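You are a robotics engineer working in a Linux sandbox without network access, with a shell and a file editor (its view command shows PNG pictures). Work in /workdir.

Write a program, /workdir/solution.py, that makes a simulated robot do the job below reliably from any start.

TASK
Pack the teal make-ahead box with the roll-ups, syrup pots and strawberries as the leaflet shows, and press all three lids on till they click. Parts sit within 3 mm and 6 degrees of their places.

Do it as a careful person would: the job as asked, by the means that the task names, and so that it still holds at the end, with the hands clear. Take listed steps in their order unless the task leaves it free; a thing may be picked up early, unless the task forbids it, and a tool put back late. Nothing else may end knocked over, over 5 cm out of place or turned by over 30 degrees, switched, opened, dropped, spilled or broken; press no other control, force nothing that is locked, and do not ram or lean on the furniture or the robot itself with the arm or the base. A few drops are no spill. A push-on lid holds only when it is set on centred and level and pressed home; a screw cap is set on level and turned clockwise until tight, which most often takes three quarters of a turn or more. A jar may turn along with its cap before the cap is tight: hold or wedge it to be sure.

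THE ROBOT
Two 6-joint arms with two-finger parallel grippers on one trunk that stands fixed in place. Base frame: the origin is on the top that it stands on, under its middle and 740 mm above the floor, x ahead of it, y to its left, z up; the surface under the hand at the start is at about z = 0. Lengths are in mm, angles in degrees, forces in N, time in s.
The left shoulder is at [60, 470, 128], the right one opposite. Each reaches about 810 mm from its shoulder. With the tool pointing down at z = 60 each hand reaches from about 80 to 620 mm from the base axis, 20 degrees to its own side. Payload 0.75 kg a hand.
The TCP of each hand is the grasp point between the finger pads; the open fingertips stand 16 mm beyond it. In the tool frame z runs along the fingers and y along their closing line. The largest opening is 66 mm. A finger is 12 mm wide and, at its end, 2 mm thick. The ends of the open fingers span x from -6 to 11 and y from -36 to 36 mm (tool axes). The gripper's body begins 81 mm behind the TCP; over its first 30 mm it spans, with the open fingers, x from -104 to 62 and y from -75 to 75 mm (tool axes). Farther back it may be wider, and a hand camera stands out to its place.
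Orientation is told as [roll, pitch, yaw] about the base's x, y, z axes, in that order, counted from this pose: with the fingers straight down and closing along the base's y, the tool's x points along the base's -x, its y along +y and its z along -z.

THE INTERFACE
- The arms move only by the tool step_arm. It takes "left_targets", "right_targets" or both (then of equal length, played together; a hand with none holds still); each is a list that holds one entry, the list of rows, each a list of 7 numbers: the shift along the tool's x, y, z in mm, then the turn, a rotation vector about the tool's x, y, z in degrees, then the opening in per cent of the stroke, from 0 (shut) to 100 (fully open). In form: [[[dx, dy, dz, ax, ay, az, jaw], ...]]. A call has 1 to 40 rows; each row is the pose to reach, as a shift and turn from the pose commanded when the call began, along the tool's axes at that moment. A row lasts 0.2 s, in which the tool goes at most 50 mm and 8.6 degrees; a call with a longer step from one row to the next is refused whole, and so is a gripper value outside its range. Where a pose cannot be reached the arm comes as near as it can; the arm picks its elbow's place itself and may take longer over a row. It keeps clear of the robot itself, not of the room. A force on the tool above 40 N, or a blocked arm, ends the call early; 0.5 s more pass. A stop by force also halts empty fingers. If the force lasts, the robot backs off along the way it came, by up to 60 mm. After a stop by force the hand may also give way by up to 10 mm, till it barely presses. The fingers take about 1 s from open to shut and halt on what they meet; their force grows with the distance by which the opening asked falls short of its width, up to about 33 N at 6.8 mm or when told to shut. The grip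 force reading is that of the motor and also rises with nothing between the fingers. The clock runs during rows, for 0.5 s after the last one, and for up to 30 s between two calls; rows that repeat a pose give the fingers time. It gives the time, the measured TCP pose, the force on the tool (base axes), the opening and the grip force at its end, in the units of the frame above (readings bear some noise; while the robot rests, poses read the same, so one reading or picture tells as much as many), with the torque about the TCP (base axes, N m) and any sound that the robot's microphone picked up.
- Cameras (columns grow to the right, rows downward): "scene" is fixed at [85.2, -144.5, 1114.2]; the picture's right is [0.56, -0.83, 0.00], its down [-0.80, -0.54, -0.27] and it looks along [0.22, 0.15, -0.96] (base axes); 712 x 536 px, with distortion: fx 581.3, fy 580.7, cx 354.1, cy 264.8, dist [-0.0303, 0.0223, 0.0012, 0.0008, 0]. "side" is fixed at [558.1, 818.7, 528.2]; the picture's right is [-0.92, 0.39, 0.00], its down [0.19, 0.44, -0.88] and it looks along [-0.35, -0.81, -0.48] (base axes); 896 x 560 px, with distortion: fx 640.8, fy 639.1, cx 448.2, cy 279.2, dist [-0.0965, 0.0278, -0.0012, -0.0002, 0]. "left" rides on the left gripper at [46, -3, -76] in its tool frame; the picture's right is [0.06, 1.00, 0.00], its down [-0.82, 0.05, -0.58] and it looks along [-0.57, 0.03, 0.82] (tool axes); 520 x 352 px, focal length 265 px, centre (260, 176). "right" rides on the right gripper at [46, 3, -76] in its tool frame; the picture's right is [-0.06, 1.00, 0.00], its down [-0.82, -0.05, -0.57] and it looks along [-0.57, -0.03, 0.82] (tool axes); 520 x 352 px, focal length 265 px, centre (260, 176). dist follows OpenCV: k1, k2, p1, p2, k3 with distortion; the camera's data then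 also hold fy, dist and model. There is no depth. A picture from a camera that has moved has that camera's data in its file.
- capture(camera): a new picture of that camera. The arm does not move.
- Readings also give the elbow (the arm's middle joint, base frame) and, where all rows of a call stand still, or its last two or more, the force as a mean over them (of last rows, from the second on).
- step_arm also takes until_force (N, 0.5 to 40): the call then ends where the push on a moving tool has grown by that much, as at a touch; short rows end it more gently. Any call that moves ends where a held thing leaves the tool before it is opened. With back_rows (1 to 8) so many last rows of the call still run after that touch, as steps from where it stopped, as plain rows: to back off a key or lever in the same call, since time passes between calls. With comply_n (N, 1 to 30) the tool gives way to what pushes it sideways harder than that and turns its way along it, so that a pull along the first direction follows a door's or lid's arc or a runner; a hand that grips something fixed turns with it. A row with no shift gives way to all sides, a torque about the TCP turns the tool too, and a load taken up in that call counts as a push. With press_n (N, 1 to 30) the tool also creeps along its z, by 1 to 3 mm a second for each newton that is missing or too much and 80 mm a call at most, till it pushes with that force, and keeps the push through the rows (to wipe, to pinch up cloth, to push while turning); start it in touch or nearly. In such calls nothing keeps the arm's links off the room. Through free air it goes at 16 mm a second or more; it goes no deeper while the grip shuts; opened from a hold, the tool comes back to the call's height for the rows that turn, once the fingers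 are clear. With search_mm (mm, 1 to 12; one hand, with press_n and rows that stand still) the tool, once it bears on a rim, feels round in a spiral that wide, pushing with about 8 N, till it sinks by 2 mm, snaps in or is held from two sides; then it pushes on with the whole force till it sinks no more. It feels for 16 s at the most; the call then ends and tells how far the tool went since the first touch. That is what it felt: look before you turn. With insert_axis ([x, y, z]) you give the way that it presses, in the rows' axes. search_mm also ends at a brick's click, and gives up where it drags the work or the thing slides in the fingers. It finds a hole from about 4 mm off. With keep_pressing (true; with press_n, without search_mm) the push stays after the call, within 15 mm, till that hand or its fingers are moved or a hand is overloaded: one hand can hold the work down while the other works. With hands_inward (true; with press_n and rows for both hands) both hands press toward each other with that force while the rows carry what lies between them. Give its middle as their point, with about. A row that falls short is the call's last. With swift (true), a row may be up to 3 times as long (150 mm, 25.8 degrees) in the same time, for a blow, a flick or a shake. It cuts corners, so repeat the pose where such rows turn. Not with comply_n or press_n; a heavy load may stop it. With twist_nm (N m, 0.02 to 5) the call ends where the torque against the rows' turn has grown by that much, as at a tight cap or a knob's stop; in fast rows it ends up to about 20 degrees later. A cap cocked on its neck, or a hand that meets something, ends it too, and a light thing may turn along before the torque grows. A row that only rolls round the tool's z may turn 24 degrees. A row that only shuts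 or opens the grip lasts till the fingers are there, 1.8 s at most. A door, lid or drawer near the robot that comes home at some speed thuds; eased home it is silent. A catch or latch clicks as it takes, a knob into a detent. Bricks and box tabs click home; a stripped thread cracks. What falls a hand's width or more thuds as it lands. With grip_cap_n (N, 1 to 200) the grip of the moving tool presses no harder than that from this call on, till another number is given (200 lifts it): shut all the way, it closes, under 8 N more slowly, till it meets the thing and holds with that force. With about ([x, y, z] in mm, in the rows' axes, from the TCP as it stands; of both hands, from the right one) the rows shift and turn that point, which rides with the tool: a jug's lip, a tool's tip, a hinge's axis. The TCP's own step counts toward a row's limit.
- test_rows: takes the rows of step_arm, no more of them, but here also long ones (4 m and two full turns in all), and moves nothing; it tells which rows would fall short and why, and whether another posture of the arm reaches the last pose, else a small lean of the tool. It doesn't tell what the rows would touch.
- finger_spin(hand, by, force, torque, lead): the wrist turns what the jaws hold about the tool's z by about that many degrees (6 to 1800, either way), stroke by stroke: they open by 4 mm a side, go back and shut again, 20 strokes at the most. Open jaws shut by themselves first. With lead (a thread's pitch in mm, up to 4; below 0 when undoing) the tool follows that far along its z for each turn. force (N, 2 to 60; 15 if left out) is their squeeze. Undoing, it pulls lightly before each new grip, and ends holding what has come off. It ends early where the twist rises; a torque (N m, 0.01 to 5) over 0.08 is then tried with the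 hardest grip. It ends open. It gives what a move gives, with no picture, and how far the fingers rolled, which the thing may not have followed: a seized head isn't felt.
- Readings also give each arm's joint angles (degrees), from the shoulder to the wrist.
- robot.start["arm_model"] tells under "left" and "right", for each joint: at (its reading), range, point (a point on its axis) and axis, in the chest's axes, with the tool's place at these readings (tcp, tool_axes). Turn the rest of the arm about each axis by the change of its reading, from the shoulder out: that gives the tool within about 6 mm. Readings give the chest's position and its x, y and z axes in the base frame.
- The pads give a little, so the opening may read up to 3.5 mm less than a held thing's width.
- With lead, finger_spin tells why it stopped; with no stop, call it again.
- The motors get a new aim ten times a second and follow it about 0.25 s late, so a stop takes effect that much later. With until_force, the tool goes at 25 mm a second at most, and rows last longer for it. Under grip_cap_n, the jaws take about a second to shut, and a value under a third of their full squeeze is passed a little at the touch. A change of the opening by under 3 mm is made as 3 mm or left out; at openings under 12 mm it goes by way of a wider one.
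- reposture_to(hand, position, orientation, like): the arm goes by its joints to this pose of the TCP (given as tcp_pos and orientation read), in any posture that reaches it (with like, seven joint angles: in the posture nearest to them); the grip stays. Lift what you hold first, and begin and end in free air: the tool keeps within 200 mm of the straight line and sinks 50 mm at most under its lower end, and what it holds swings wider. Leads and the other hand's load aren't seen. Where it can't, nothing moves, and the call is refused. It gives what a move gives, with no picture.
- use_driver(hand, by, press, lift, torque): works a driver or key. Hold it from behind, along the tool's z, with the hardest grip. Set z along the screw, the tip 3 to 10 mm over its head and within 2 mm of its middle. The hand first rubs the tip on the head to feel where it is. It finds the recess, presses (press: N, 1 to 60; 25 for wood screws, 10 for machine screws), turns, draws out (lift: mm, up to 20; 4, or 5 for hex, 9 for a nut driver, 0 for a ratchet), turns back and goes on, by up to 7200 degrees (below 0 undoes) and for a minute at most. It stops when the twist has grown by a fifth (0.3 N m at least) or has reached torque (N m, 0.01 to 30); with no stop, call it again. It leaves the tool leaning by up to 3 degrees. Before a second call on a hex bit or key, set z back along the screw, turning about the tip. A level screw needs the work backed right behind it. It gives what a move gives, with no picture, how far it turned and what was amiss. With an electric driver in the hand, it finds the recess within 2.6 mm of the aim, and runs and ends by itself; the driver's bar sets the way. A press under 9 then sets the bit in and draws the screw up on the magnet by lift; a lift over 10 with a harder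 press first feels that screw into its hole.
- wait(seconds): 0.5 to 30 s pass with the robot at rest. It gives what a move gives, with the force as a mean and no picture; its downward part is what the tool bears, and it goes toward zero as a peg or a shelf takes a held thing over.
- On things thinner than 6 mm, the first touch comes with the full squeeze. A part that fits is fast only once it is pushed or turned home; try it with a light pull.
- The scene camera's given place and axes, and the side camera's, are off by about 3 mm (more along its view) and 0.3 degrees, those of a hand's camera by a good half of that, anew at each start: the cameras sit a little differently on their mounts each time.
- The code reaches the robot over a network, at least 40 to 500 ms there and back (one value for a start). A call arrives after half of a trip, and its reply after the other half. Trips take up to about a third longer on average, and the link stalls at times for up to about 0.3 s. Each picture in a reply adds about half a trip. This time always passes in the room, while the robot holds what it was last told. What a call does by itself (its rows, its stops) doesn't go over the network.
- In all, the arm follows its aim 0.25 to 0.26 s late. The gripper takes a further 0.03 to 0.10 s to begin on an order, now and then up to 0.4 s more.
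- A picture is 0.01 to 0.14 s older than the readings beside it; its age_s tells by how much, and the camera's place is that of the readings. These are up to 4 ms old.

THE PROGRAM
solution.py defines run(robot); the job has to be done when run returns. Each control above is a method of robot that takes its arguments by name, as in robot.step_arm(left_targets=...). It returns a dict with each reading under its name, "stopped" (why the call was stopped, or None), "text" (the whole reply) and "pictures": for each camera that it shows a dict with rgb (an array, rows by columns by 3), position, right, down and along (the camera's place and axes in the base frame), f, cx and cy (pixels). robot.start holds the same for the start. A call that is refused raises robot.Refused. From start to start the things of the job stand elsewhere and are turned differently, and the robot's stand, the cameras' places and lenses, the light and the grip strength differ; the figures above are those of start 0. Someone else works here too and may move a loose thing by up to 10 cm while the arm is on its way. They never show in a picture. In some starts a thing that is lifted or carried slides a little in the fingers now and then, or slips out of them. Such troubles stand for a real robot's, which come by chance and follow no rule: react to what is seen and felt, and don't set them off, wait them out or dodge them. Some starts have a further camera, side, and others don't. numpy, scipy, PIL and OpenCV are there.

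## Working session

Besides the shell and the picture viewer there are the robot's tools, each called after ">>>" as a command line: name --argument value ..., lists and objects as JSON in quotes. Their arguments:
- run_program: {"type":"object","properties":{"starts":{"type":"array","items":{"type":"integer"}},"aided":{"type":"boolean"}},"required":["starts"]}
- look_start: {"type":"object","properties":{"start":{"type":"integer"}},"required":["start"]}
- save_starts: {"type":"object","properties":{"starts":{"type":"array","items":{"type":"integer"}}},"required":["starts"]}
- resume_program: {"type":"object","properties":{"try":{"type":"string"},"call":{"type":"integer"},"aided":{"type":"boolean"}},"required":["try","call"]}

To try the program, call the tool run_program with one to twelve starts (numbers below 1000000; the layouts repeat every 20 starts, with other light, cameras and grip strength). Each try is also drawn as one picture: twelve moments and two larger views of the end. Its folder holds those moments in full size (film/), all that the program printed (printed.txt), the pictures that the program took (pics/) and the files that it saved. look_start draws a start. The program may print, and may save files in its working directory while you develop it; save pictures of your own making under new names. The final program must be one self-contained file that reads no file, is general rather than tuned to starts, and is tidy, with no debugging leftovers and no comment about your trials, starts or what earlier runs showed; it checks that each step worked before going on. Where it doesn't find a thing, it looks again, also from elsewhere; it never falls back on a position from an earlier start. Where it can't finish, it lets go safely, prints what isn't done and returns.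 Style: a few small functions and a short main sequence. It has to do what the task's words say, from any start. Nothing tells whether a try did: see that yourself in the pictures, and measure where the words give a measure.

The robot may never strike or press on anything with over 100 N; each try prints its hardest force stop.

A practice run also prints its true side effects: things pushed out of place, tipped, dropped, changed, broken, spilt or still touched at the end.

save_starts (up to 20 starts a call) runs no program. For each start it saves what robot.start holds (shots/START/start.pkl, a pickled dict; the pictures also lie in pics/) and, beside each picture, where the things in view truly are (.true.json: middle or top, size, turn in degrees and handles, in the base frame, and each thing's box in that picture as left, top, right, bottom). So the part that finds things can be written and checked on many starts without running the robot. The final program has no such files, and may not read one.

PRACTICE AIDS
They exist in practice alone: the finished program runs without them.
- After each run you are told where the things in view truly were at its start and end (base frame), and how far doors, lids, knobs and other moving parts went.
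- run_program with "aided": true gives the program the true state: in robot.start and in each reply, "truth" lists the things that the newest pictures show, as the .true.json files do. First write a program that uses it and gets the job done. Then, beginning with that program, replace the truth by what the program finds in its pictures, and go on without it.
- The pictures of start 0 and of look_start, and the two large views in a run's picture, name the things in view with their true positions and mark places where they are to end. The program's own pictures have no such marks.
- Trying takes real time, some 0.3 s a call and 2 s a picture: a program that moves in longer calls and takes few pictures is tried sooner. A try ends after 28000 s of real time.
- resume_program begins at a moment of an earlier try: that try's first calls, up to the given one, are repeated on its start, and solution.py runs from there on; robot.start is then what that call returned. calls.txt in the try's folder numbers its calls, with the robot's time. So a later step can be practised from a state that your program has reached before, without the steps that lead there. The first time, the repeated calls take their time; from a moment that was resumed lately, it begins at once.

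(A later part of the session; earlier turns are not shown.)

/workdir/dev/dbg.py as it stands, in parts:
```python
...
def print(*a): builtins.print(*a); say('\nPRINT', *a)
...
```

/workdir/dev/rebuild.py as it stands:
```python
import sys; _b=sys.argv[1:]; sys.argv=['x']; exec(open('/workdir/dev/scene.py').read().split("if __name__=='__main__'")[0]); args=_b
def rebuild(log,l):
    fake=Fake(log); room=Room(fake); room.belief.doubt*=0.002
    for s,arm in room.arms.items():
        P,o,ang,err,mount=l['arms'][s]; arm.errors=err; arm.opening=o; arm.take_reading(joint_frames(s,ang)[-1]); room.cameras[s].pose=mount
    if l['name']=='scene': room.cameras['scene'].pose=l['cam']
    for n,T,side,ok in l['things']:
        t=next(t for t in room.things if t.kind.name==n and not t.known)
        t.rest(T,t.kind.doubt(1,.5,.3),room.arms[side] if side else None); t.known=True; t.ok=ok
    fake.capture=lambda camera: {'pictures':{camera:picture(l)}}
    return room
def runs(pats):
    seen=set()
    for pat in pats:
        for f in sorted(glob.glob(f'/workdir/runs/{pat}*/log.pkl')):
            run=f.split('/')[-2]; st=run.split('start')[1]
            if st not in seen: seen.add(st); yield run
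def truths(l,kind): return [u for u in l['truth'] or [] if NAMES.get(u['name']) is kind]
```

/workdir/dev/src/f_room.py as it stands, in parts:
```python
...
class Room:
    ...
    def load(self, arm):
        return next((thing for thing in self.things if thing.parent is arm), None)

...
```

```bash
cd /workdir; cat dev/src/b_vision.py; cat dev/dbg.py; ls runs 2>/dev/null | tail -20; ls
```

```text
# ---------------------------------------------------------------- pictures

GRAZE = 0.3
WOOD = np.array([190, 152, 110])
WOOD_RANGE = ((18, 46), (0.25, 0.58), (60, 252))


def in_range(image, bounds):
    """From 0 to 1: whether colours lie within soft bounds of hue, saturation and value."""
    hsv = cv2.cvtColor(image.astype(np.float32), cv2.COLOR_RGB2HSV)
    hsv[..., 0] = (hsv[..., 0] + 60) % 360 - 60
    low, high = np.array(bounds, float).T
    return np.clip(np.minimum(hsv - low, high - hsv) / (4, 0.12, 50) + 0.5, 0, 1).prod(-1)


class View:
    """A picture without distortion."""

    def __init__(self, picture):
        rgb = picture["rgb"]
        self.focal = picture["f"]
        self.centre = np.array([picture["cx"], picture["cy"]]) - 0.5
        if picture.get("dist") is not None:
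            u, v = self.centre
            given = np.array([[self.focal, 0, u], [0, picture["fy"], v], [0, 0, 1]])
            ideal = np.array([[self.focal, 0, u], [0, self.focal, v], [0, 0, 1]])
            rgb = cv2.undistort(rgb, given, np.array(picture["dist"], float), None, ideal)
        self.image = cv2.GaussianBlur(rgb.astype(np.float32), (0, 0), 0.6)
        self.size = np.array(rgb.shape[1::-1])
        turn = Rotation.from_matrix(np.c_[picture["right"], picture["down"], picture["along"]])
        self.told_pose = pose(picture["position"], turn.as_rotvec(degrees=True))

    def pixels(self, points):
        return points[..., :2] / points[..., 2:] * self.focal + self.centre

    def rays(self, pixels):
        return np.c_[(pixels - self.centre) / self.focal, np.ones(len(pixels))]

    def holds(self, pixels):
        return ((pixels > 3) & (pixels < self.size - 4)).all(-1)

    def colours(self, pixels):
        return cv2.remap(self.image, pixels.astype(np.float32), None, cv2.INTER_LINEAR,
                         borderMode=cv2.BORDER_REPLICATE)

    def likeness(self, bounds):
        """How well each pixel lies in a colour range, with the table top as a white card."""
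        wood = in_range(self.image, WOOD_RANGE) > 0.5
        gain = WOOD / np.median(self.image[wood], axis=0) if wood.mean() > 0.03 else 1
        return in_range(self.image * gain, bounds)


class Outline:
    """The edges of a shape that a view shows, given the shape's pose T in the camera."""

    def __init__(self, view, shape, T, covers=()):
        points, turn = carried(T, shape.points), T[:3, :3]
        rays = points @ turn / norm(points, axis=1, keepdims=True)
        a, b = -(shape.face_a * rays).sum(1), -(shape.face_b * rays).sum(1)
        drawn = np.where(shape.sharp, (a > 0) | (b > 0), a * b < 0)
        # A broad face at a grazing angle mirrors what lies beyond it, so its far edge does not show.
        mirror = (np.maximum(a, b) < GRAZE) & np.where(a > b, shape.broad_a, shape.broad_b)
        i = np.flatnonzero(drawn & ~mirror & (points[:, 2] > 20))
        i = i[view.holds(view.pixels(points[i]))]
        for cover, place, grow in [*covers, (shape, T, -0.1)]:
            i = i[cover.depth(place, points[i] / points[i, 2:], grow) > points[i, 2] - 0.3]
        points, self.index = points[i], i
        self.pixels, self.play = view.pixels(points), 0.3 * view.focal / points[:, 2]
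        step = view.pixels(points + 0.1 * shape.along[i] @ turn.T) - self.pixels + 1e-9
        self.tangent = step / norm(step, axis=1, keepdims=True)
        self.normal = self.tangent @ [[0, 1], [-1, 0]]
        inside = [np.isfinite(shape.depth(T, view.rays(self.pixels + s * self.normal))) for s in (0.6, -0.6)]
        self.normal[inside[0]] *= -1
        self.outer = inside[0] != inside[1]
        self.weight = np.minimum(10 * norm(step, axis=1) * shape.length[i], 6) * np.where(self.outer, 1, 0.3)
        pull = np.c_[self.normal, -(self.normal * points[:, :2]).sum(1) / points[:, 2]]
        pull = pull * view.focal / points[:, 2:] @ turn
        self.slopes = np.c_[pull, np.radians(np.cross(shape.points[i], pull))]

    def evidence(self, view, tints, reach):
        """Where edges cross each sample's normal, and how much each looks like the shape's."""
        steps = np.arange(-2 * reach - 6, 2 * reach + 7) / 2
        line = self.pixels[:, None] + steps[:, None] * self.normal[:, None]
        strips = [view.colours(line + s * self.tangent[:, None]) for s in (-1, 0, 1)]
        colour = sum(strips) / 3
        scale = ndimage.uniform_filter1d(colour.mean(2), 9, axis=1) + 40
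        change = norm(np.roll(colour, -1, 1) - np.roll(colour, 1, 1), axis=2) / scale
        sideways = norm(strips[2] - strips[0], axis=2) / scale / 2
        before, after = np.roll(change, 1, 1), np.roll(change, -1, 1)
        peak = (change > before) & (change >= after) & (abs(steps) <= reach)
        offset = steps + peak * 0.25 * (before - after) / np.minimum(before - 2 * change + after, -1e-6)
        hues = np.array([tint(colour) for tint in tints])
        drop = np.clip((np.roll(hues, 4, 2) - np.roll(hues, -4, 2)).max(0), -0.2, 0.8)
        likeness = np.where(self.outer[:, None], 0.2 + drop, 0.6)
        return offset, peak * likeness * change ** 2 / (change ** 2 + 4 * sideways ** 2 + 0.04 ** 2)


def best_guess(outline, strength, doubt, reach):
    """The step of pose, among those that the doubt allows, that lays most samples on edges."""
    random = np.random.default_rng(0)
    rows, middle = np.arange(len(strength))[:, None], strength.shape[1] // 2
    mean, spread, firmness = np.zeros(6), doubt, inv(doubt)
    for blur in np.geomspace(max(reach / 5, 1.5), 0.8, 6):
        field = np.minimum(ndimage.gaussian_filter1d(strength, 2 * blur, axis=1) * 5 * blur, 1)
        guesses = random.multivariate_normal(mean, spread, 600, check_valid="ignore")
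        columns = np.clip(np.rint(2 * outline.slopes @ guesses.T).astype(int) + middle, 0, 2 * middle)
        score = 0.1 * outline.weight @ field[rows, columns] - 0.5 * (guesses @ firmness * guesses).sum(1)
        best = guesses[np.argsort(score)[-30:]]
        mean, spread = best[-8:].mean(0), 1.5 * np.cov(best.T)
    return mean


Fit = namedtuple("Fit", "pose information pull share score length surprise")


def match(view, shape, tints, T, doubt, covers=()):
    """Lays a shape on its edges, starting from T with the covariance doubt.

    Gives the pose, the information and the pull that the edges have on it, and how much
    they confirm of the silhouette (share) and of the whole length of edges in view (score);
    None if little is in view.
    """
    expected, firmness = T, inv(doubt)
    for stage in range(4):
        outline = Outline(view, shape, T, covers)
        if outline.weight.sum() < 25:
            return None
        J = outline.slopes
        if stage == 0:
            reach = int(np.clip(3 * np.sqrt(np.percentile((J @ doubt * J).sum(1), 80)), 3, 60))
            T = nudged(T, best_guess(outline, outline.evidence(view, tints, reach)[1], doubt, reach))
            continue
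        offset, strength = outline.evidence(view, tints, 7)
        step, so_far = np.zeros(6), twist(inv(expected) @ T)
        for blur in np.geomspace(2.5 / stage, 0.6, 6):
            miss, width = offset - (J @ step)[:, None], np.hypot(blur, outline.play)
            vote = strength * np.exp(-0.5 * (miss / width[:, None]) ** 2)
            total = vote.sum(1)
            weight = outline.weight * total / (total + 0.15) / (15 * width ** 2)
            information = J.T @ (J * weight[:, None])
            pull = J.T @ (weight * (vote * miss).sum(1) / (total + 1e-9))
            step += np.linalg.solve(information + firmness, pull - firmness @ (so_far + step))
        T = nudged(T, step)
    confirmed = np.minimum(total / np.where(outline.outer, 0.6, 0.45), 1)
    share, score = (np.average(confirmed, weights=outline.weight * k + 1e-6) for k in (outline.outer, 1))
    shift = twist(inv(expected) @ T)
    return Fit(T, information, firmness @ shift, share, score, outline.weight.sum(), shift @ firmness @ shift)


CELL = 2.5
TABLE = np.stack(np.meshgrid(np.arange(-40, 600, CELL), np.arange(-620, 660, CELL), indexing="ij"), -1)
OPEN_TABLE = (TABLE[..., 0] < 540) & (norm(TABLE, axis=2) > 130)


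def footprint(solids, yaw):
    """A pattern that is positive under the solids and negative round them."""
    corners = [carried(level(yaw=yaw), solid)[:, 1::-1] / CELL for solid in solids]
    half = int(abs(np.vstack(corners)).max()) + 7

    def filled(groups):
        mask = np.zeros((2 * half + 1, 2 * half + 1), np.uint8)
        for points in groups:
            cv2.fillConvexPoly(mask, cv2.convexHull(np.rint((points + half) * 8).astype(np.int32)), 1, shift=3)
        return mask

    inside, distance = filled(corners), ndimage.distance_transform_edt(1 - filled([np.vstack(corners)]))
    round_it = (distance > 1) & (distance < 5)
    return (inside / inside.sum() - round_it / round_it.sum()).astype(np.float32)


def likely_places(view, camera, kind):
    """Where a kind of thing stands out in its colour: (x, y, yaw), the likeliest first."""
    solids = kind.solids[:kind.coloured]
    corners = np.vstack(solids)
    layers = np.dstack([kind.tints[0](view.image), view.likeness(kind.colour)]).astype(np.float32)
    plan = np.zeros(TABLE.shape, np.float32)
    for z in np.linspace(corners[:, 2].min(), corners[:, 2].max(), 5)[2:] + 3 - kind.bottom:
        seen = carried(inv(camera), np.dstack([TABLE, np.full(TABLE.shape[:2], z)]))
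        pixels = view.pixels(np.maximum(seen, (-np.inf, -np.inf, 1))).astype(np.float32)
        plan += cv2.remap(layers, pixels, None, cv2.INTER_LINEAR, borderMode=cv2.BORDER_REPLICATE) / 3
    yaws = [0] if len(kind.turns) > 2 else np.arange(0, 180, np.degrees(5 / abs(corners[:, :2]).max()))
    patterns = [footprint(solids, yaw) for yaw in yaws]
    stand_out, coloured = plan.sum(-1), (plan[..., 1] + kind.gloss) * (view.holds(pixels) & OPEN_TABLE)
    scores = np.array([cv2.filter2D(stand_out, -1, pattern) * cv2.filter2D(coloured, -1, pattern.clip(0))
                       for pattern in patterns])
    best, room = scores.max(0), max(13, int(np.ptp(corners[:, :2], axis=0).min() / CELL))
    peaks = np.argwhere((best == ndimage.maximum_filter(best, room)) & (best > 0.04))
    peaks = sorted(map(tuple, peaks), key=lambda cell: -best[cell])
    return [(*TABLE[i, j], yaws[scores[:, i, j].argmax()]) for i, j in peaks]


# ================================================================ development only
import os, pickle, time, builtins, traceback
np.set_printoptions(precision=2, suppress=True, linewidth=200)
NAMES = {'make-ahead box': BOX, 'long divider': LONG, 'short divider': SHORT, 'roll-up rack': RACK, 'french toast roll-up': ROLL,
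         'syrup pot': POT, 'syrup pot lid': CAP, 'garnish strawberry': BERRY, 'make-ahead box lid': LID}
DBG = dict(n=0, log=[], fits=[], truth=None, room=None, calls=0, reply=None)
LOGF = open(os.environ.get('TRACE', 'trace.txt'), 'w')
def say(*a, **k): builtins.print(*a, file=LOGF, **k); LOGF.flush()
def print(*a): builtins.print(*a); say('\nPRINT', *a)
def truth_of(r):
    t = r.get('truth')
    return None if t is None else (t['things'] if isinstance(t, dict) else t)
def true_pose(t):
    k = NAMES[t['name']]
    return level(t['centre'][0], t['centre'][1], t['centre'][2] - (k.top + k.bottom) / 2, t['yaw'])
def show(T): return '(%.1f %.1f %.1f | %.1f tilt %.1f)' % (*T[:3, 3], heading(T), np.degrees(np.arccos(min(1, abs(T[2, 2])))))
def packed(r):
    r = dict(r); r['pictures'] = {n: {**p, 'rgb': cv2.imencode('.png', p['rgb'][:, :, ::-1])[1]} for n, p in r.get('pictures', {}).items()}
    return r
class Spy:
    def __init__(s, r): s.r = r; s.Refused = r.Refused; s.start = r.start; DBG['log'].append(dict(kind='start', r=packed(r.start)))
    def step_arm(s, **k):
        DBG['calls'] += 1; DBG['reply'] = r = s.r.step_arm(**k); DBG['log'].append(dict(kind='step', k=k, r=packed(r))); return r
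    def capture(s, camera):
        DBG['calls'] += 1; r = s.r.capture(camera=camera); DBG['truth'] = truth_of(r); q = packed(r); DBG['pic'] = q['pictures'][camera]
        DBG['log'].append(dict(kind='capture', camera=camera, r=q)); return r
_send = Arm.send
def send(self, aims, **o):
    try: _send(self, aims, **o)
    finally:
        r = DBG['reply']; s = self.side
        extra = [l for l in r['text'].split('\n') if l and not l.startswith(('left_', 'right_', 'chest', 'clock', 'stops so far', 'left joints', 'right joints'))]
        say(f"\n  #{DBG['calls']} t={r['clock']:.0f} {s[0]} {show(self.pose)} o{self.opening} F{r[s + '_contact_force']} g{r[s + '_grasp_force']}", o or '', r['stopped'] or '', extra or '', end='')
        DBG['log'].append(dict(kind='move', side=s, r={k: v for k, v in r.items() if k not in ('pictures', 'truth')}, aim=self.aim, way=self.way.copy(), pose=self.pose))
Arm.send = send
_move = Arm.move
def move(self, *goals, **o):
    _move(self, *goals, **o); say(' miss', self.miss(goals[-1]).round(1), end=''); DBG['log'][-1]['goal'] = goals[-1]; DBG['log'][-1]['opt'] = o
Arm.move = move
_measure = Room.measure
_fit = Room.fit
def fit(self, *a):
    f = _fit(self, *a); DBG.setdefault('each', []).append(f); return f
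Room.fit = fit
def measure(self, shot, thing, slacks=()):
    DBG['each'] = []; before = thing.place(); ok = _measure(self, shot, thing, slacks)
    each = ' '.join('-' if f is None else '%.2f/%.2f/%.0f' % (f.share, f.score, f.surprise) for f in DBG['each'])
    if ok is not None or slacks or DBG['each'][0]: DBG['fits'].append((thing, ok, twist(inv(before) @ thing.place()), each if slacks or not ok else ''))
    return ok
Room.measure = measure
def record(self, name):
    cam = self.cameras[name]
    jpg = DBG['pic']['rgb']
    DBG['log'].append(dict(kind='look', n=DBG['n'], name=name, png=jpg, pic={k: v for k, v in DBG['pic'].items() if k != 'rgb'}, cam=cam.place(), truth=DBG['truth'],
                           things=[(t.kind.name, t.place(), t.parent.side if isinstance(t.parent, Arm) else None, {f[0]: f[1] for f in DBG['fits']}.get(t)) for t in self.known()],
                           arms={s: (a.place(), a.opening, a.angles, a.errors, self.cameras[s].pose) for s, a in self.arms.items()}))
_look = Room.look
def look(self, name, *a, **k):
    DBG['fits'] = []; t0 = time.process_time(); lost = [t for t in a if not t.known]; out = _look(self, name, *a, **k); DBG['n'] += 1
    cam = self.cameras[name]; txt = []
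    for thing, ok, d, focus in DBG['fits']:
        s = f"{thing.kind.name}{'' if ok else ' NO' if ok is not None else ' ??'}" + (f' <{focus}>' if focus else '')
        if abs(d).max() > 1.2: s += ' d' + str(d.round(1))
        c = [true_pose(t) for t in DBG['truth'] or [] if NAMES.get(t['name']) is thing.kind]
        if c and ok:
            P = thing.place(); T = min(c, key=lambda T: norm(T[:3, 3] - P[:3, 3])); e = P[:3, 3] - T[:3, 3]
            y = 0 if thing.kind.turns is ROUND else wrap(heading(P) - heading(T), 360 / len(thing.kind.turns))
            if abs(e).max() > 3 or abs(y) > 2.5: s += ' ERR(%.1f %.1f %.1f|%.1f)' % (*e, y)
        if s != thing.kind.name: txt.append(s)
    txt += [f"SOUGHT {t.kind.name} {show(t.place()) if t.known else 'MISSING'}" for t in lost]
    say(f"\nLOOK {DBG['n']} #{DBG['calls']} {name} {time.process_time() - t0:.1f}s:", '; '.join(txt), end='')
    record(self, name)
    return out
Room.look = look
_cal = Room.calibrate_arm
def cal(self, arm):
    DBG['fits'] = []; scores = []; f0 = Room.fit
    def spy(s, *a): f = f0(s, *a); scores.append('-' if f is None else '%.2f/%.2f/%.0f' % (f.share, f.score, f.surprise)); return f
    Room.fit = spy
    try: ok = _cal(self, arm)
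    finally: Room.fit = f0
    DBG['n'] += 1; say(f"\nLOOK {DBG['n']} #{DBG['calls']} {arm.side} 0s: CAL <{ok} {' '.join(scores)}>", end=''); record(self, arm.side)
    return ok
Room.calibrate_arm = cal
def _wrap(name):
    f = globals()[name]
    def g(*a, **k):
        say(f"\n-- {name}", *[x.kind.name for x in a if isinstance(x, (Seat, Thing))], *[x.side for x in a if isinstance(x, Arm)], end='')
        return f(*a, **k)
    globals()[name] = g
for _n in ('fill', 'approach', 'grasp', 'shift', 'carry', 'insert', 'let_go', 'press', 'recover'): _wrap(_n)
_lower = lower
def lower(room, arm, seat, turn, height):
    _lower(room, arm, seat, turn, height); say(' OFF', seat.offset().round(1), end='')
_filled = Seat.filled
def filled(self, margin=0):
    ok = _filled(self, margin)
    if margin and ok: return ok
    say(f"\nCHECK {self.kind.name} {ok} offset {self.offset()} tries {self.tries} rel {twist(inv(self.place()) @ self.thing.place()).round(1)}", end='')
    B = [true_pose(t) for t in DBG['truth'] or [] if t['name'] == 'make-ahead box']
    c = [t for t in DBG['truth'] or [] if NAMES.get(t['name']) is self.kind]
    if B and c and self.base and self.tries:
        t = min(c, key=lambda t: norm(t['centre'] - self.thing.place()[:3, 3])); say(' TRUE in box', show(inv(B[0]) @ true_pose(t)), t['tilt'], end='')
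    return ok
Seat.filled = filled
_run = run
def run(robot):
    try: _run(Spy(robot))
    except Exception: print(traceback.format_exc())
    finally: pickle.dump(DBG['log'], open(os.environ.get('LOG', 'log.pkl'), 'wb'))
028_start38
028_start41
028_start43
028_start44
028_start45
028_start46
028_start48
028_start50
028_start51
028_start53
029_start41
029_start43
029_start46
029_start50
029_start52
029_start53
029_start54
029_start55
029_start56
029_start57
dev
pics
runs
shots
solution.py
start0
trace.txt
w
```

```bash
cd /workdir; cat dev/ov.py; cat dev/seg.sh; cat dev/tr.sh; dev/tr.sh 029_start55 CAL | head -40
```

```text
exec(open('/workdir/dev/rebuild.py').read())
log=loadlog('029_start43'); l=[l for l in log if l['kind']=='look'][8]; room=rebuild(log,l)
for x in (60,130,260,400,500):
    s=''
    for y in range(-560,561,140):
        arm=min(room.arms.values(),key=lambda a:a.strain(a.overview((x,y,10)))); T=arm.overview((x,y,10)); H=carried(T,HAND_SKIN)
        s+=' %s%.1f y%4.0f x%4.0f|'%(arm.side[0],arm.strain(T),abs(H[:,1]).max(),H[:,0].max())
    print('%3d'%x,s)
arm=room.arms['right']; arm.take_reading(level(148.4,-624.2,209.9,-145.5+180)@DOWN); print(abs(carried(arm.pose,HAND_SKIN)[:,1]).max())
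print(abs(carried(level(250,-490,250,50)@DOWN,HAND_SKIN)[:,1]).max())
#!/bin/bash
# seg.sh RUN from to : trace lines between two calls, without the things out of focus
W=2000 /workdir/dev/tr.sh $1 | awk -v a=$2 -v b=$3 '{if(match($0,/#[0-9]+/)) n=substr($0,RSTART+1,RLENGTH-1)+0} n>=a&&n<=b' | python3 -c "
import sys,re
for l in sys.stdin:
    l=l.rstrip()
    if l.startswith('LOOK'):
        h,t=l.split('s:',1); l=h.rsplit(' ',1)[0]+':'+';'.join(p for p in t.split(';') if ('<' in p and ((' NO ' not in p and ' ?? ' not in p) or p.count('/')>2 or p is t.split(';')[-1])) or 'SOUGHT' in p or ' d[' in p)
    l=re.sub(r\"\{'until_force': 15\}|; the commanded.*|\s+$\",'',l); print(re.sub(r' +',' ',l)[:${W:-220}])"
#!/bin/bash
# tr.sh RUN [pattern] : filtered trace
f=$(ls -d /workdir/runs/$1* | head -1)/trace.txt
sed -E 's/ ERR\([^)]*\)//g' $f | grep -E "${2:-.}" | cut -c1-${W:-240}
LOOK 2 #7 left 0s: CAL <True 0.79/0.77/2 0.79/0.76/1 0.79/0.77/2>
LOOK 3 #9 left 0s: CAL <True 0.90/0.83/8 0.90/0.83/0 0.90/0.83/8>
LOOK 4 #11 left 0s: CAL <True 0.91/0.85/3 0.92/0.85/0 0.91/0.85/3>
LOOK 5 #13 left 0s: CAL <True 0.85/0.81/3 0.84/0.83/1 0.85/0.81/3>
LOOK 7 #18 right 0s: CAL <False 0.68/0.61/3 0.74/0.69/1 0.74/0.69/1>
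LOOK 8 #20 right 0s: CAL <True 0.90/0.75/19 0.91/0.79/2 0.90/0.75/19>
LOOK 9 #22 right 0s: CAL <True 0.90/0.75/2 0.90/0.79/1 0.90/0.75/2>
LOOK 10 #24 right 0s: CAL <False 0.64/0.49/6 0.69/0.61/2 0.69/0.61/2>
LOOK 11 #26 right 0s: CAL <False 0.19/0.17/1 0.77/0.69/1 0.77/0.69/1>
LOOK 12 #28 right 0s: CAL <True 0.89/0.75/5 0.90/0.77/2 0.89/0.75/5>
LOOK 13 #30 right 0s: CAL <True 0.91/0.78/3 0.91/0.80/1 0.91/0.78/3>
LOOK 14 #32 right 0s: CAL <False 0.56/0.42/7 0.65/0.62/1 0.65/0.62/1>
LOOK 15 #34 right 0s: CAL <False 0.19/0.21/5 0.79/0.72/0 0.79/0.72/0>
LOOK 16 #36 right 0s: CAL <True 0.88/0.76/3 0.89/0.79/1 0.88/0.76/3>
LOOK 17 #38 right 0s: CAL <True 0.91/0.78/3 0.90/0.79/0 0.91/0.78/3>
LOOK 18 #40 right 0s: CAL <False 0.59/0.47/6 0.65/0.63/1 0.65/0.63/1>
```

```bash
cd /workdir; W=220 dev/seg.sh 029_start41 125 150; echo ......; W=220 dev/seg.sh 029_start41 436 510
```

```text
 #125 t=227 r (185.1 -63.1 85.9 | -89.9 tilt 0.3) o2.9 F[-0.2, 0.9, 0.6] g32.0 miss [ 1.1 -0.4 -0.6] OFF [ 1.3 39.9 0.1]
 #126 t=229 r (185.0 -61.7 82.8 | -89.7 tilt 0.6) o2.9 F[-0.6, -0.2, 7.2] g32.2 miss [1. 1. 3.8]
LOOK 50 #127 right: box <0.96/0.84/1 0.96/0.85/0>; short divider <0.56/0.60/0 0.56/0.59/0>
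LOOK 51 #128 left: box <0.91/0.81/0 0.91/0.81/0>; short divider <1.00/0.87/0 1.00/0.87/0>
 #129 t=234 r (184.9 -61.8 82.6 | -89.9 tilt 0.6) o2.9 F[0.4, 1.5, 10.2] g32.4 miss [1.1 0.6 3.6]
LOOK 52 #130 right: box <0.95/0.85/0 0.95/0.85/0>; short divider <0.57/0.61/0 0.56/0.60/0>
LOOK 53 #131 left: box <0.91/0.80/0 0.91/0.80/0>; short divider <0.99/0.90/0 1.00/0.90/0>
 #132 t=239 r (184.6 -64.0 79.9 | -90.6 tilt 0.2) o2.9 F[-0.1, -1.9, 9.3] g32.1 miss [ 0.6 -1.6 0.9]
LOOK 54 #133 right: box <0.97/0.82/0 0.97/0.82/0>; short divider <0.59/0.62/0 0.59/0.62/0>
LOOK 55 #134 left: box <0.91/0.81/0 0.92/0.81/0>; short divider <1.00/0.93/0 0.98/0.91/0> OFF [ 1.5 34.2 0.7]
 #135 t=242 r (184.7 -63.7 78.7 | -90.5 tilt 0.2) o2.9 F[-2.8, -8.2, 15.5] g31.9 miss [ 0.9 -1.4 6.8]
 #136 t=245 r (184.6 -63.6 78.1 | -90.6 tilt 0.4) o2.9 F[-3.1, -8.9, 14.8] g32.4 miss [ 0.8 -1.3 6.2]
LOOK 56 #137 right: box <0.97/0.82/1 0.97/0.82/1>; short divider <0.56/0.60/0 0.58/0.61/1>
LOOK 57 #138 left: box <0.91/0.81/0 0.91/0.81/0>; short divider <0.93/0.87/0 1.00/0.93/0>
 #139 t=250 r (185.0 -62.9 77.7 | -90.8 tilt 0.8) o2.9 F[-1.5, -11.4, 12.8] g31.9 miss [ 1.2 -1. 5.8]
LOOK 58 #140 right: box <0.97/0.82/0 0.97/0.82/0>; short divider <0.56/0.60/0 0.60/0.63/1>
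LOOK 59 #141 left: box <0.91/0.80/0 0.90/0.80/0>; short divider <0.85/0.80/0 0.99/0.93/1>
 #142 t=256 r (185.1 -61.6 76.7 | -90.7 tilt 0.8) o2.9 F[-1.1, -8.4, 12.3] g32.1 miss [ 1.1 -0.4 4.8]
LOOK 60 #143 right: box <0.96/0.82/2 0.96/0.82/0>; short divider <0.54/0.58/0 0.58/0.62/3>
LOOK 61 #144 left: box <0.91/0.81/0 0.91/0.81/0>; short divider <0.73/0.69/0 0.99/0.92/1> d[ 1. -0. 1.5 -0. -2.8 0.1]
 #145 t=261 r (185.5 -56.2 75.4 | -90.4 tilt 3.6) o2.9 F[1.2, -6.7, 8.0] g31.6 miss [1.2 3. 5. ]
LOOK 62 #146 right: box <1.00/0.66/5 1.00/0.66/0> d[-1.6 0.5 0. -0. -0. 0.2]; short divider <0.64/0.67/1 0.67/0.70/1>
LOOK 63 #147 left: box <0.88/0.74/3 0.90/0.80/1>; short divider <0.72/0.65/1 0.98/0.90/2> d[ 1.6 -0.1 0.9 -0. -4.3 0.1]
PRINT Setback: the short divider does not go in
-- recover
 #148 t=264 r (185.3 -56.0 75.3 | -90.4 tilt 3.6) o2.9 F[0.3, -5.6, 8.7] g32.3
 #149 t=266 r (185.2 -51.8 128.2 | -90.7 tilt 5.1) o2.9 F[-0.1, 0.0, -2.0] g32.2
-- insert short divider right
-- carry short divider right
 #150 t=267 r (183.9 -51.2 128.7 | -90.9 tilt 5.1) o2.9 F[0.9, -0.1, -1.5] g31.6 miss [-1.3 0.5 0.6]
......
 #436 t=740 l (308.9 111.8 211.4 | 70.3 tilt 32.2) o66.0 F[-2.0, 1.9, -0.4] g0.0 miss [ 1.8 -0.4 0.4]
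 #437 t=743 r (230.3 -375.8 114.9 | -119.8 tilt 0.1) o66.0 F[1.6, 0.9, 0.4] g0.1 miss [-0.6 -0.1 -1.2]
LOOK 175 #438 right: pot lid <0.99/0.98/3 0.87/0.88/0>
 #439 t=745 r (248.8 -345.0 95.5 | -120.0 tilt 0.1) o66.0 F[-1.6, -1.9, -0.2] g0.0 miss [ 0.4 0.5 -0.5]
LOOK 176 #440 right: pot lid <0.92/0.92/0 0.93/0.94/0>
CHECK pot lid False offset [267.15 -26.2 0.08] tries 0 rel [ 145.9 -223.8 -26.2 -0. -0.1 30. ]
-- grasp pot lid right
 #441 t=747 r (249.2 -344.7 95.6 | -120.0 tilt 0.1) o66.0 F[-1.2, -1.8, 0.1] g0.1
 #442 t=751 r (247.8 -345.8 35.4 | -119.9 tilt 0.2) o66.0 F[-0.5, 0.5, 1.3] g0.0 miss [-0.6 -0.3 -0.7]
LOOK 177 #443 right: pot lid <1.00/0.99/2 1.00/0.99/1>
 #444 t=753 r (248.4 -345.0 27.8 | -119.1 tilt 0.3) o66.0 F[-1.0, -0.9, 7.0] g0.1 stopped in row 4 (right hand): the force on the tool changed by as much as was asked
PRINT Setback: stopped in row 4 (right hand): the force on the tool changed by as much as was asked
-- recover
 #445 t=755 r (249.8 -353.3 93.0 | -120.6 tilt 1.1) o66.0 F[-0.7, 0.3, -2.7] g0.1
-- approach pot lid right
 #446 t=760 r (218.6 -365.3 116.6 | -150.4 tilt 0.5) o66.0 F[1.5, 1.2, 0.7] g0.0 miss [-0.6 -1.1 0.5]
LOOK 178 #447 right: pot lid <1.00/0.99/0 1.00/0.99/0>
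 #448 t=762 r (249.2 -346.9 95.3 | -150.0 tilt 0.1) o66.0 F[-1.6, -0.7, -0.6] g0.1 miss [-0.4 -0.2 -0.7]
LOOK 179 #449 right: pot lid <0.84/0.84/1 0.84/0.83/0>
CHECK pot lid False offset [267.26 -26.23 0.09] tries 1 rel [ 145.9 -223.9 -26.3 -0. -0.1 30. ] TRUE in box (350.0 62.0 3.8 | 0.0 tilt 0.0) 0
-- grasp pot lid right
 #450 t=764 r (249.6 -346.9 95.6 | -150.1 tilt 0.1) o66.0 F[-2.1, -0.5, 0.0] g0.1
 #451 t=768 r (250.2 -347.4 36.2 | -150.1 tilt 0.2) o66.0 F[-0.3, 0.3, 0.9] g0.0 miss [ 0.6 -0.6 0.2]
LOOK 180 #452 right: pot lid <0.99/0.98/2 0.99/0.98/1>
 #453 t=770 r (249.3 -347.5 23.3 | -149.9 tilt 0.3) o66.0 F[0.6, 1.0, 0.9] g0.1 miss [-0.2 -0.7 0.3]
 #454 t=772 r (248.7 -347.3 22.3 | -150.0 tilt 0.1) o47.9 F[1.1, -0.2, 1.0] g7.5 {'grip_cap_n': 8}
 #455 t=774 r (249.3 -346.9 47.7 | -149.7 tilt 0.1) o47.9 F[-0.5, -0.2, -2.3] g7.4 miss [0.6 0.4 0.3]
LOOK 181 #456 right: pot lid <0.97/0.93/1 0.97/0.93/0>
-- insert pot lid right
-- carry pot lid right
 #457 t=777 r (250.2 -346.6 98.7 | -149.8 tilt 0.1) o47.9 F[1.0, 0.6, -1.4] g7.3 miss [0.6 0.5 0.3]
 #458 t=782 r (232.6 -79.5 99.4 | -90.0 tilt 0.2) o47.9 F[-0.9, -2.7, -0.5] g7.6 miss [ 0.3 -0.3 1. ]
LOOK 182 #459 right: box <0.78/0.77/3 0.84/0.80/1>; syrup pot <0.96/0.89/0 0.96/0.89/0>; pot lid <0.96/0.94/0 0.96/0.94/0>
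LOOK 183 #460 left: box <0.91/0.81/2 0.91/0.83/0>; syrup pot <0.91/0.79/0 0.89/0.78/0>; pot lid <0.95/0.88/2 0.95/0.87/0>
 #461 t=786 r (232.8 -79.8 68.5 | -90.0 tilt 0.3) o47.9 F[-0.7, 0.0, 1.0] g7.8 miss [ 0.5 -0.5 -0.9]
 #462 t=788 r (232.3 -79.2 60.3 | -90.5 tilt 0.3) o47.9 F[-0.2, 1.2, -0.1] g7.3 miss [-0. 0.2 0.8]
LOOK 184 #463 right: box <0.89/0.78/1 0.96/0.81/0>; pot lid <0.80/0.81/0 0.82/0.83/0>
LOOK 185 #464 left: box <0.97/0.83/1 0.95/0.84/0>; syrup pot <0.81/0.65/0 0.84/0.67/0>; pot lid <0.86/0.81/0 0.89/0.86/0>
 #465 t=791 r (232.1 -78.4 57.6 | -90.0 tilt 0.2) o47.9 F[0.6, 0.0, 1.8] g7.5 miss [-0.2 0.9 0.2] OFF [1. 8.4 0. ]
 #466 t=792 r (232.4 -79.4 50.6 | -90.0 tilt 0.2) o47.9 F[-0.9, 1.1, 2.4] g7.6 miss [0.1 0. 0.7]
LOOK 186 #467 right: box <0.96/0.85/0 0.97/0.86/0>; pot lid <0.91/0.87/2 0.90/0.89/1>
LOOK 187 #468 left: box <0.94/0.81/1 0.94/0.82/0>; pot lid <0.95/0.87/0 0.97/0.91/1> OFF [0.6 1.6 0.2]
 #469 t=796 r (232.3 -79.4 48.3 | -90.1 tilt 0.3) o48.0 F[-0.7, -0.1, 6.6] g6.9 miss [-0. -0.1 0. ] OFF [ 0.1 -0.9 0.1]
-- let_go pot lid syrup pot right
 #470 t=797 r (232.4 -80.2 47.4 | -90.4 tilt 0.3) o53.9 F[0.0, 1.5, 0.7] g0.0 ['heard: snap']
 #471 t=799 r (232.9 -80.0 96.2 | -90.4 tilt 0.4) o53.9 F[-0.1, 0.6, -1.9] g0.0 miss [0.8 0.2 0.2]
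-- approach pot lid right
 #472 t=804 r (232.2 -114.8 142.0 | -90.0 tilt 0.2) o65.8 F[1.2, 2.5, 0.2] g0.0 miss [-0.1 -0.5 -0.3]
LOOK 188 #473 right: box <0.91/0.84/3 0.91/0.84/3>; pot lid <0.90/0.90/1 0.90/0.89/0> d[ 1.3 0.8 0.4 0.1 -0.2 0. ]
 #474 t=807 r (233.3 -77.9 96.5 | -90.1 tilt 0.1) o65.8 F[-0.6, -2.6, 0.0] g0.0 miss [ 0.9 -0.1 0.5]
LOOK 189 #475 right: box <0.88/0.83/3 0.89/0.83/2>; pot lid <0.93/0.93/1 0.92/0.92/0>
LOOK 190 #476 left: box <0.93/0.82/1 0.93/0.83/0>
CHECK pot lid True offset [0.32 1.01 0.29] tries 2 rel [ 0.3 -0.1 0.9 0.3 0.1 89.9] TRUE in box (84.0 48.0 30.8 | 60.0 tilt 0.0) 0
-- fill pot lid
-- approach pot lid right
 #477 t=814 l (212.3 113.5 212.1 | 70.0 tilt 31.8) o66.0 F[1.8, -1.8, 1.1] g0.0 miss [0.6 0.1 1.2]
 #478 t=818 r (234.7 -466.0 116.3 | -149.9 tilt 0.3) o65.8 F[1.7, -0.1, 0.0] g0.0 miss [-0.2 -0.3 0.3]
LOOK 191 #479 right: pot lid <0.99/0.99/0 0.83/0.84/0>
 #480 t=820 r (265.5 -449.4 95.8 | -150.0 tilt 0.1) o65.8 F[-2.0, -0.5, -0.8] g0.0 miss [ 0.3 -1.2 -0.2]
LOOK 192 #481 right: pot lid <0.85/0.85/1 0.86/0.85/0>
CHECK pot lid False offset [390.15 -26.25 0.02] tries 0 rel [382.7 -76.1 -26.3 -0. -0. 60. ]
-- grasp pot lid right
 #482 t=821 r (266.2 -448.9 96.0 | -150.0 tilt 0.4) o56.9 F[-2.1, 0.2, -0.6] g0.1
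 #483 t=825 r (264.7 -447.4 35.7 | -149.8 tilt 0.2) o56.9 F[0.4, -0.4, 2.0] g0.1 miss [-0.4 0.8 -0.4]
LOOK 193 #484 right: pot lid <0.98/0.97/3 0.98/0.97/2>
 #485 t=827 r (265.3 -448.1 27.4 | -151.0 tilt 0.3) o56.5 F[-2.6, 1.1, 7.2] g0.0 stopped in row 4 (right hand): the force on the tool changed by as much as was asked
PRINT Setback: stopped in row 4 (right hand): the force on the tool changed by as much as was asked
-- recover
 #486 t=829 r (263.0 -456.6 93.6 | -151.7 tilt 1.2) o56.9 F[0.5, 0.4, -0.7] g0.0
-- approach pot lid right
 #487 t=834 r (229.7 -449.5 115.3 | -179.8 tilt 0.6) o65.8 F[2.2, 1.0, 0.4] g0.1 miss [-0.9 0.3 -0.7]
LOOK 194 #488 right: pot lid <0.98/0.96/1 0.99/0.98/0>
 #489 t=836 r (264.6 -450.2 95.7 | -179.7 tilt 0.2) o65.8 F[-2.0, 0.1, 0.1] g0.0 miss [-1. -0.5 -0.3]
LOOK 195 #490 right: pot lid <0.87/0.86/1 0.87/0.86/0>
CHECK pot lid False offset [390.17 -26.31 0.02] tries 1 rel [382.7 -76.2 -26.3 -0. -0. 60. ] TRUE in box (452.0 78.0 3.8 | 102.0 tilt 0.0) 0
-- grasp pot lid right
 #491 t=838 r (266.4 -450.5 96.3 | -179.6 tilt 0.3) o53.9 F[-2.0, -0.2, -0.5] g0.1
 #492 t=842 r (265.0 -449.8 36.1 | 180.0 tilt 0.2) o53.9 F[0.3, 0.6, 0.0] g0.2 miss [-0.6 -0.1 0.1]
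LOOK 196 #493 right: pot lid <1.00/0.99/1 1.00/0.99/0>
 #494 t=844 r (265.2 -449.8 27.4 | 179.5 tilt 0.0) o53.9 F[-1.6, 0.0, 8.3] g0.1 stopped in row 4 (right hand): the force on the tool changed by as much as was asked
PRINT Setback: stopped in row 4 (right hand): the force on the tool changed by as much as was asked
-- recover
 #495 t=846 r (262.8 -457.6 93.3 | 179.0 tilt 1.3) o53.9 F[0.2, -0.6, -2.1] g0.1
-- approach pot lid right
 #496 t=850 r (234.7 -434.9 116.2 | 150.0 tilt 0.7) o65.8 F[2.6, 0.8, 0.0] g0.1 miss [-0.2 -1.2 0.3]
LOOK 197 #497 right: pot lid <0.98/0.97/0 0.99/0.97/0>
 #498 t=852 r (265.2 -452.1 95.7 | 149.9 tilt 0.4) o65.8 F[-1.8, 0.1, -0.3] g0.1 miss [ 0.1 -1. -0.3]
LOOK 198 #499 right: pot lid <1.00/0.99/1 0.98/0.97/0>
CHECK pot lid False offset [390.14 -26.31 0.02] tries 2 rel [382.6 -76.2 -26.3 -0. -0. 60. ] TRUE in box (452.0 78.0 3.8 | 102.0 tilt 0.0) 0
-- grasp pot lid right
 #500 t=854 r (266.1 -452.5 95.8 | 149.9 tilt 0.2) o57.0 F[0.2, -0.7, -0.5] g0.0
 #501 t=858 r (263.9 -450.6 35.7 | 150.0 tilt 0.2) o57.0 F[0.5, 0.4, 1.6] g0.0 miss [-1.3 0.6 -0.3]
LOOK 199 #502 right: pot lid <1.00/0.99/1 1.00/0.99/0>
 #503 t=860 r (264.3 -451.3 27.5 | 149.4 tilt 0.1) o57.1 F[-0.7, 0.9, 7.9] g1.0 stopped in row 4 (right hand): the force on the tool changed by as much as was asked
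PRINT Setback: stopped in row 4 (right hand): the force on the tool changed by as much as was asked
-- recover
 #504 t=862 r (262.7 -458.7 93.2 | 148.2 tilt 1.1) o57.0 F[0.8, -0.1, -2.4] g0.1
-- approach pot lid right
 #505 t=868 r (244.9 -478.4 115.4 | -120.2 tilt 0.9) o66.0 F[0.3, -0.2, -0.3] g0.1 miss [-1.7 -1.1 -0.5]
LOOK 200 #506 right: pot lid <0.94/0.94/1 0.99/0.98/0>
 #507 t=870 r (262.5 -448.4 95.2 | -119.9 tilt 0.3) o66.0 F[-0.9, 0.4, -0.1] g0.1 miss [-1.6 -1.4 -0.8]
LOOK 201 #508 right: pot lid <1.00/1.00/0 1.00/1.00/0>
CHECK pot lid False offset [390.11 -26.34 0. ] tries 3 rel [382.6 -76.1 -26.3 0. 0. 60. ] TRUE in box (452.0 78.0 3.8 | 102.0 tilt 0.0) 0
-- grasp pot lid right
 #509 t=872 r (262.7 -448.0 95.2 | -120.0 tilt 0.3) o66.0 F[-0.7, 1.2, -0.2] g0.0
 #510 t=876 r (265.4 -447.1 37.7 | -119.9 tilt 0.2) o66.0 F[1.1, 0.3, 1.3] g0.1 miss [ 1.3 -0.1 1.7]
```

```bash
cd /workdir; python3 dev/lv.py 029_start41 175,177,191,193,196,199 3 1; W=220 dev/seg.sh 029_start41 510 516
```

```text
 #510 t=876 r (265.4 -447.1 37.7 | -119.9 tilt 0.2) o66.0 F[1.1, 0.3, 1.3] g0.1 miss [ 1.3 -0.1 1.7]
LOOK 202 #511 right: pot lid <1.00/1.00/3 1.00/1.00/1>
 #512 t=878 r (264.4 -447.1 23.3 | -119.9 tilt 0.3) o66.0 F[0.9, 0.5, 1.1] g0.0 miss [ 0.3 -0.1 0.3]
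 #513 t=880 r (263.5 -446.9 22.1 | -119.7 tilt 0.2) o47.5 F[-0.4, 0.1, 0.6] g8.0 {'grip_cap_n': 8}
 #514 t=882 r (264.4 -447.3 47.4 | -120.0 tilt 0.1) o47.5 F[0.5, -0.3, -2.0] g8.7 miss [ 0.9 -0.4 0.3]
LOOK 203 #515 right: pot lid <0.96/0.91/0 0.96/0.92/0>
-- insert pot lid right
-- carry pot lid right
 #516 t=885 r (265.8 -447.4 98.2 | -120.4 tilt 0.1) o47.5 F[-0.2, -1.2, -1.6] g7.9 miss [ 1.1 -0.1 0.2]
```

View /workdir/w/s.png

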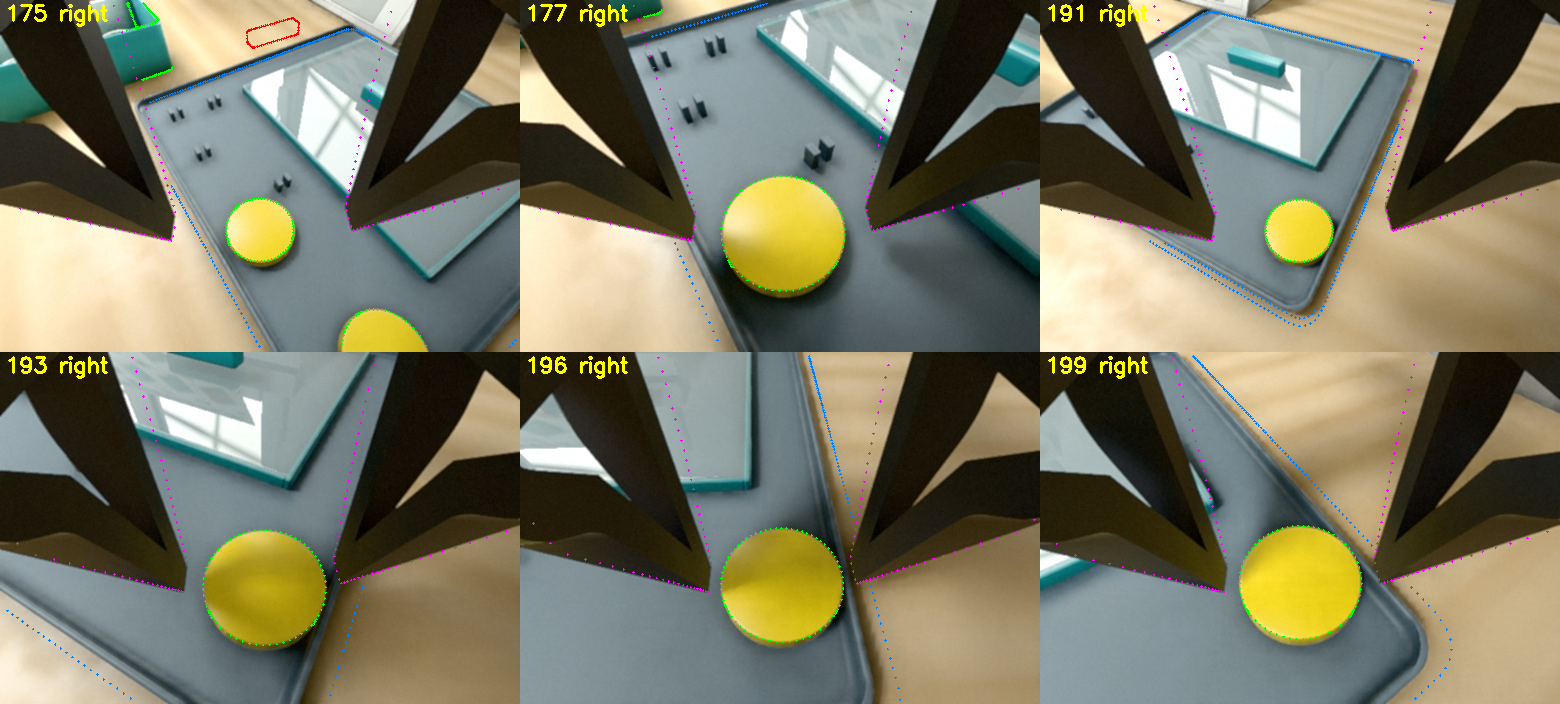

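```bash
cd /workdir; ls shots | head -50 | tr '\n' ' '; ls shots/1; python3 - <<'E'
import json,glob
for s in sorted(glob.glob('shots/*'),key=lambda s:int(s.split('/')[1]))[:20]:
    f=glob.glob(s+'/**/*scene*.true.json',recursive=True)
    if not f: continue
    t=json.load(open(f[0])); t=t['things'] if isinstance(t,dict) else t
    print(s,[(x['name'],x.get('centre'),x.get('size'),x.get('yaw')) for x in t if 'tray' in x['name']], sorted({x['name'] for x in t}) if s.endswith('/1') else '')
E
cat dev/rebuild.py
```

```text
0 1 10 11 12 13 14 15 16 17 18 19 2 3 4 5 6 7 8 9 pics
start.pkl
shots/0 [] 
shots/1 [('roll-up tray', [365.0, 295.0, 9.0], [320.0, 310.0, 17.0], -90.0)] ['french toast roll-up', 'garnish strawberry', 'long divider', 'make-ahead box', 'make-ahead box lid', 'roll-up rack', 'roll-up tray', 'short divider', 'syrup pot', 'syrup pot lid']
shots/2 [('box lid tray', [365.0, -215.0, 8.0], [320.0, 310.0, 16.0], -90.0)] 
shots/3 [('roll-up tray', [365.0, 295.0, 9.0], [320.0, 310.0, 17.0], -90.0)] 
shots/4 [('roll-up tray', [365.0, 295.0, 9.0], [320.0, 310.0, 17.0], -90.0)] 
shots/5 [('roll-up tray', [365.0, 295.0, 9.0], [320.0, 310.0, 17.0], -90.0)] 
shots/6 [('roll-up tray', [352.0, 298.0, 9.0], [320.0, 310.0, 17.0], -86.0)] 
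shots/7 [('roll-up tray', [357.0, 396.0, 9.0], [320.0, 310.0, 17.0], -89.0)] 
shots/8 [('roll-up tray', [365.0, 295.0, 9.0], [320.0, 310.0, 17.0], -90.0)] 
shots/9 [('roll-up tray', [365.0, 395.0, 9.0], [320.0, 310.0, 17.0], -90.0)] 
shots/10 [('roll-up tray', [365.0, 345.0, 9.0], [320.0, 310.0, 17.0], -90.0)] 
shots/11 [('roll-up tray', [361.0, 313.0, 9.0], [320.0, 310.0, 17.0], -89.0)] 
shots/12 [('roll-up tray', [365.0, 295.0, 9.0], [320.0, 310.0, 17.0], -90.0)] 
shots/13 [('roll-up tray', [365.0, 295.0, 9.0], [320.0, 310.0, 17.0], -90.0)] 
shots/14 [('roll-up tray', [365.0, 395.0, 9.0], [320.0, 310.0, 17.0], -90.0)] 
shots/15 [('roll-up tray', [365.0, 295.0, 9.0], [320.0, 310.0, 17.0], -90.0)] 
shots/16 [('roll-up tray', [365.0, 395.0, 9.0], [320.0, 310.0, 17.0], -90.0)] 
shots/17 [('roll-up tray', [365.0, 295.0, 9.0], [320.0, 310.0, 17.0], -90.0)] 
shots/18 [('roll-up tray', [365.0, 395.0, 9.0], [320.0, 310.0, 17.0], -90.0)] 
shots/19 [('roll-up tray', [365.0, 295.0, 9.0], [320.0, 310.0, 17.0], -90.0)] 
import sys; _b=sys.argv[1:]; sys.argv=['x']; exec(open('/workdir/dev/scene.py').read().split("if __name__=='__main__'")[0]); args=_b
def rebuild(log,l):
    fake=Fake(log); room=Room(fake); room.belief.doubt*=0.002
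    for s,arm in room.arms.items():
        P,o,ang,err,mount=l['arms'][s]; arm.errors=err; arm.opening=o; arm.take_reading(joint_frames(s,ang)[-1]); room.cameras[s].pose=mount
    if l['name']=='scene': room.cameras['scene'].pose=l['cam']
    for n,T,side,ok in l['things']:
        t=next(t for t in room.things if t.kind.name==n and not t.known)
        t.rest(T,t.kind.doubt(1,.5,.3),room.arms[side] if side else None); t.known=True; t.ok=ok
    fake.capture=lambda camera: {'pictures':{camera:picture(l)}}
    return room
def runs(pats):
    seen=set()
    for pat in pats:
        for f in sorted(glob.glob(f'/workdir/runs/{pat}*/log.pkl')):
            run=f.split('/')[-2]; st=run.split('start')[1]
            if st not in seen: seen.add(st); yield run
def truths(l,kind): return [u for u in l['truth'] or [] if NAMES.get(u['name']) is kind]
```

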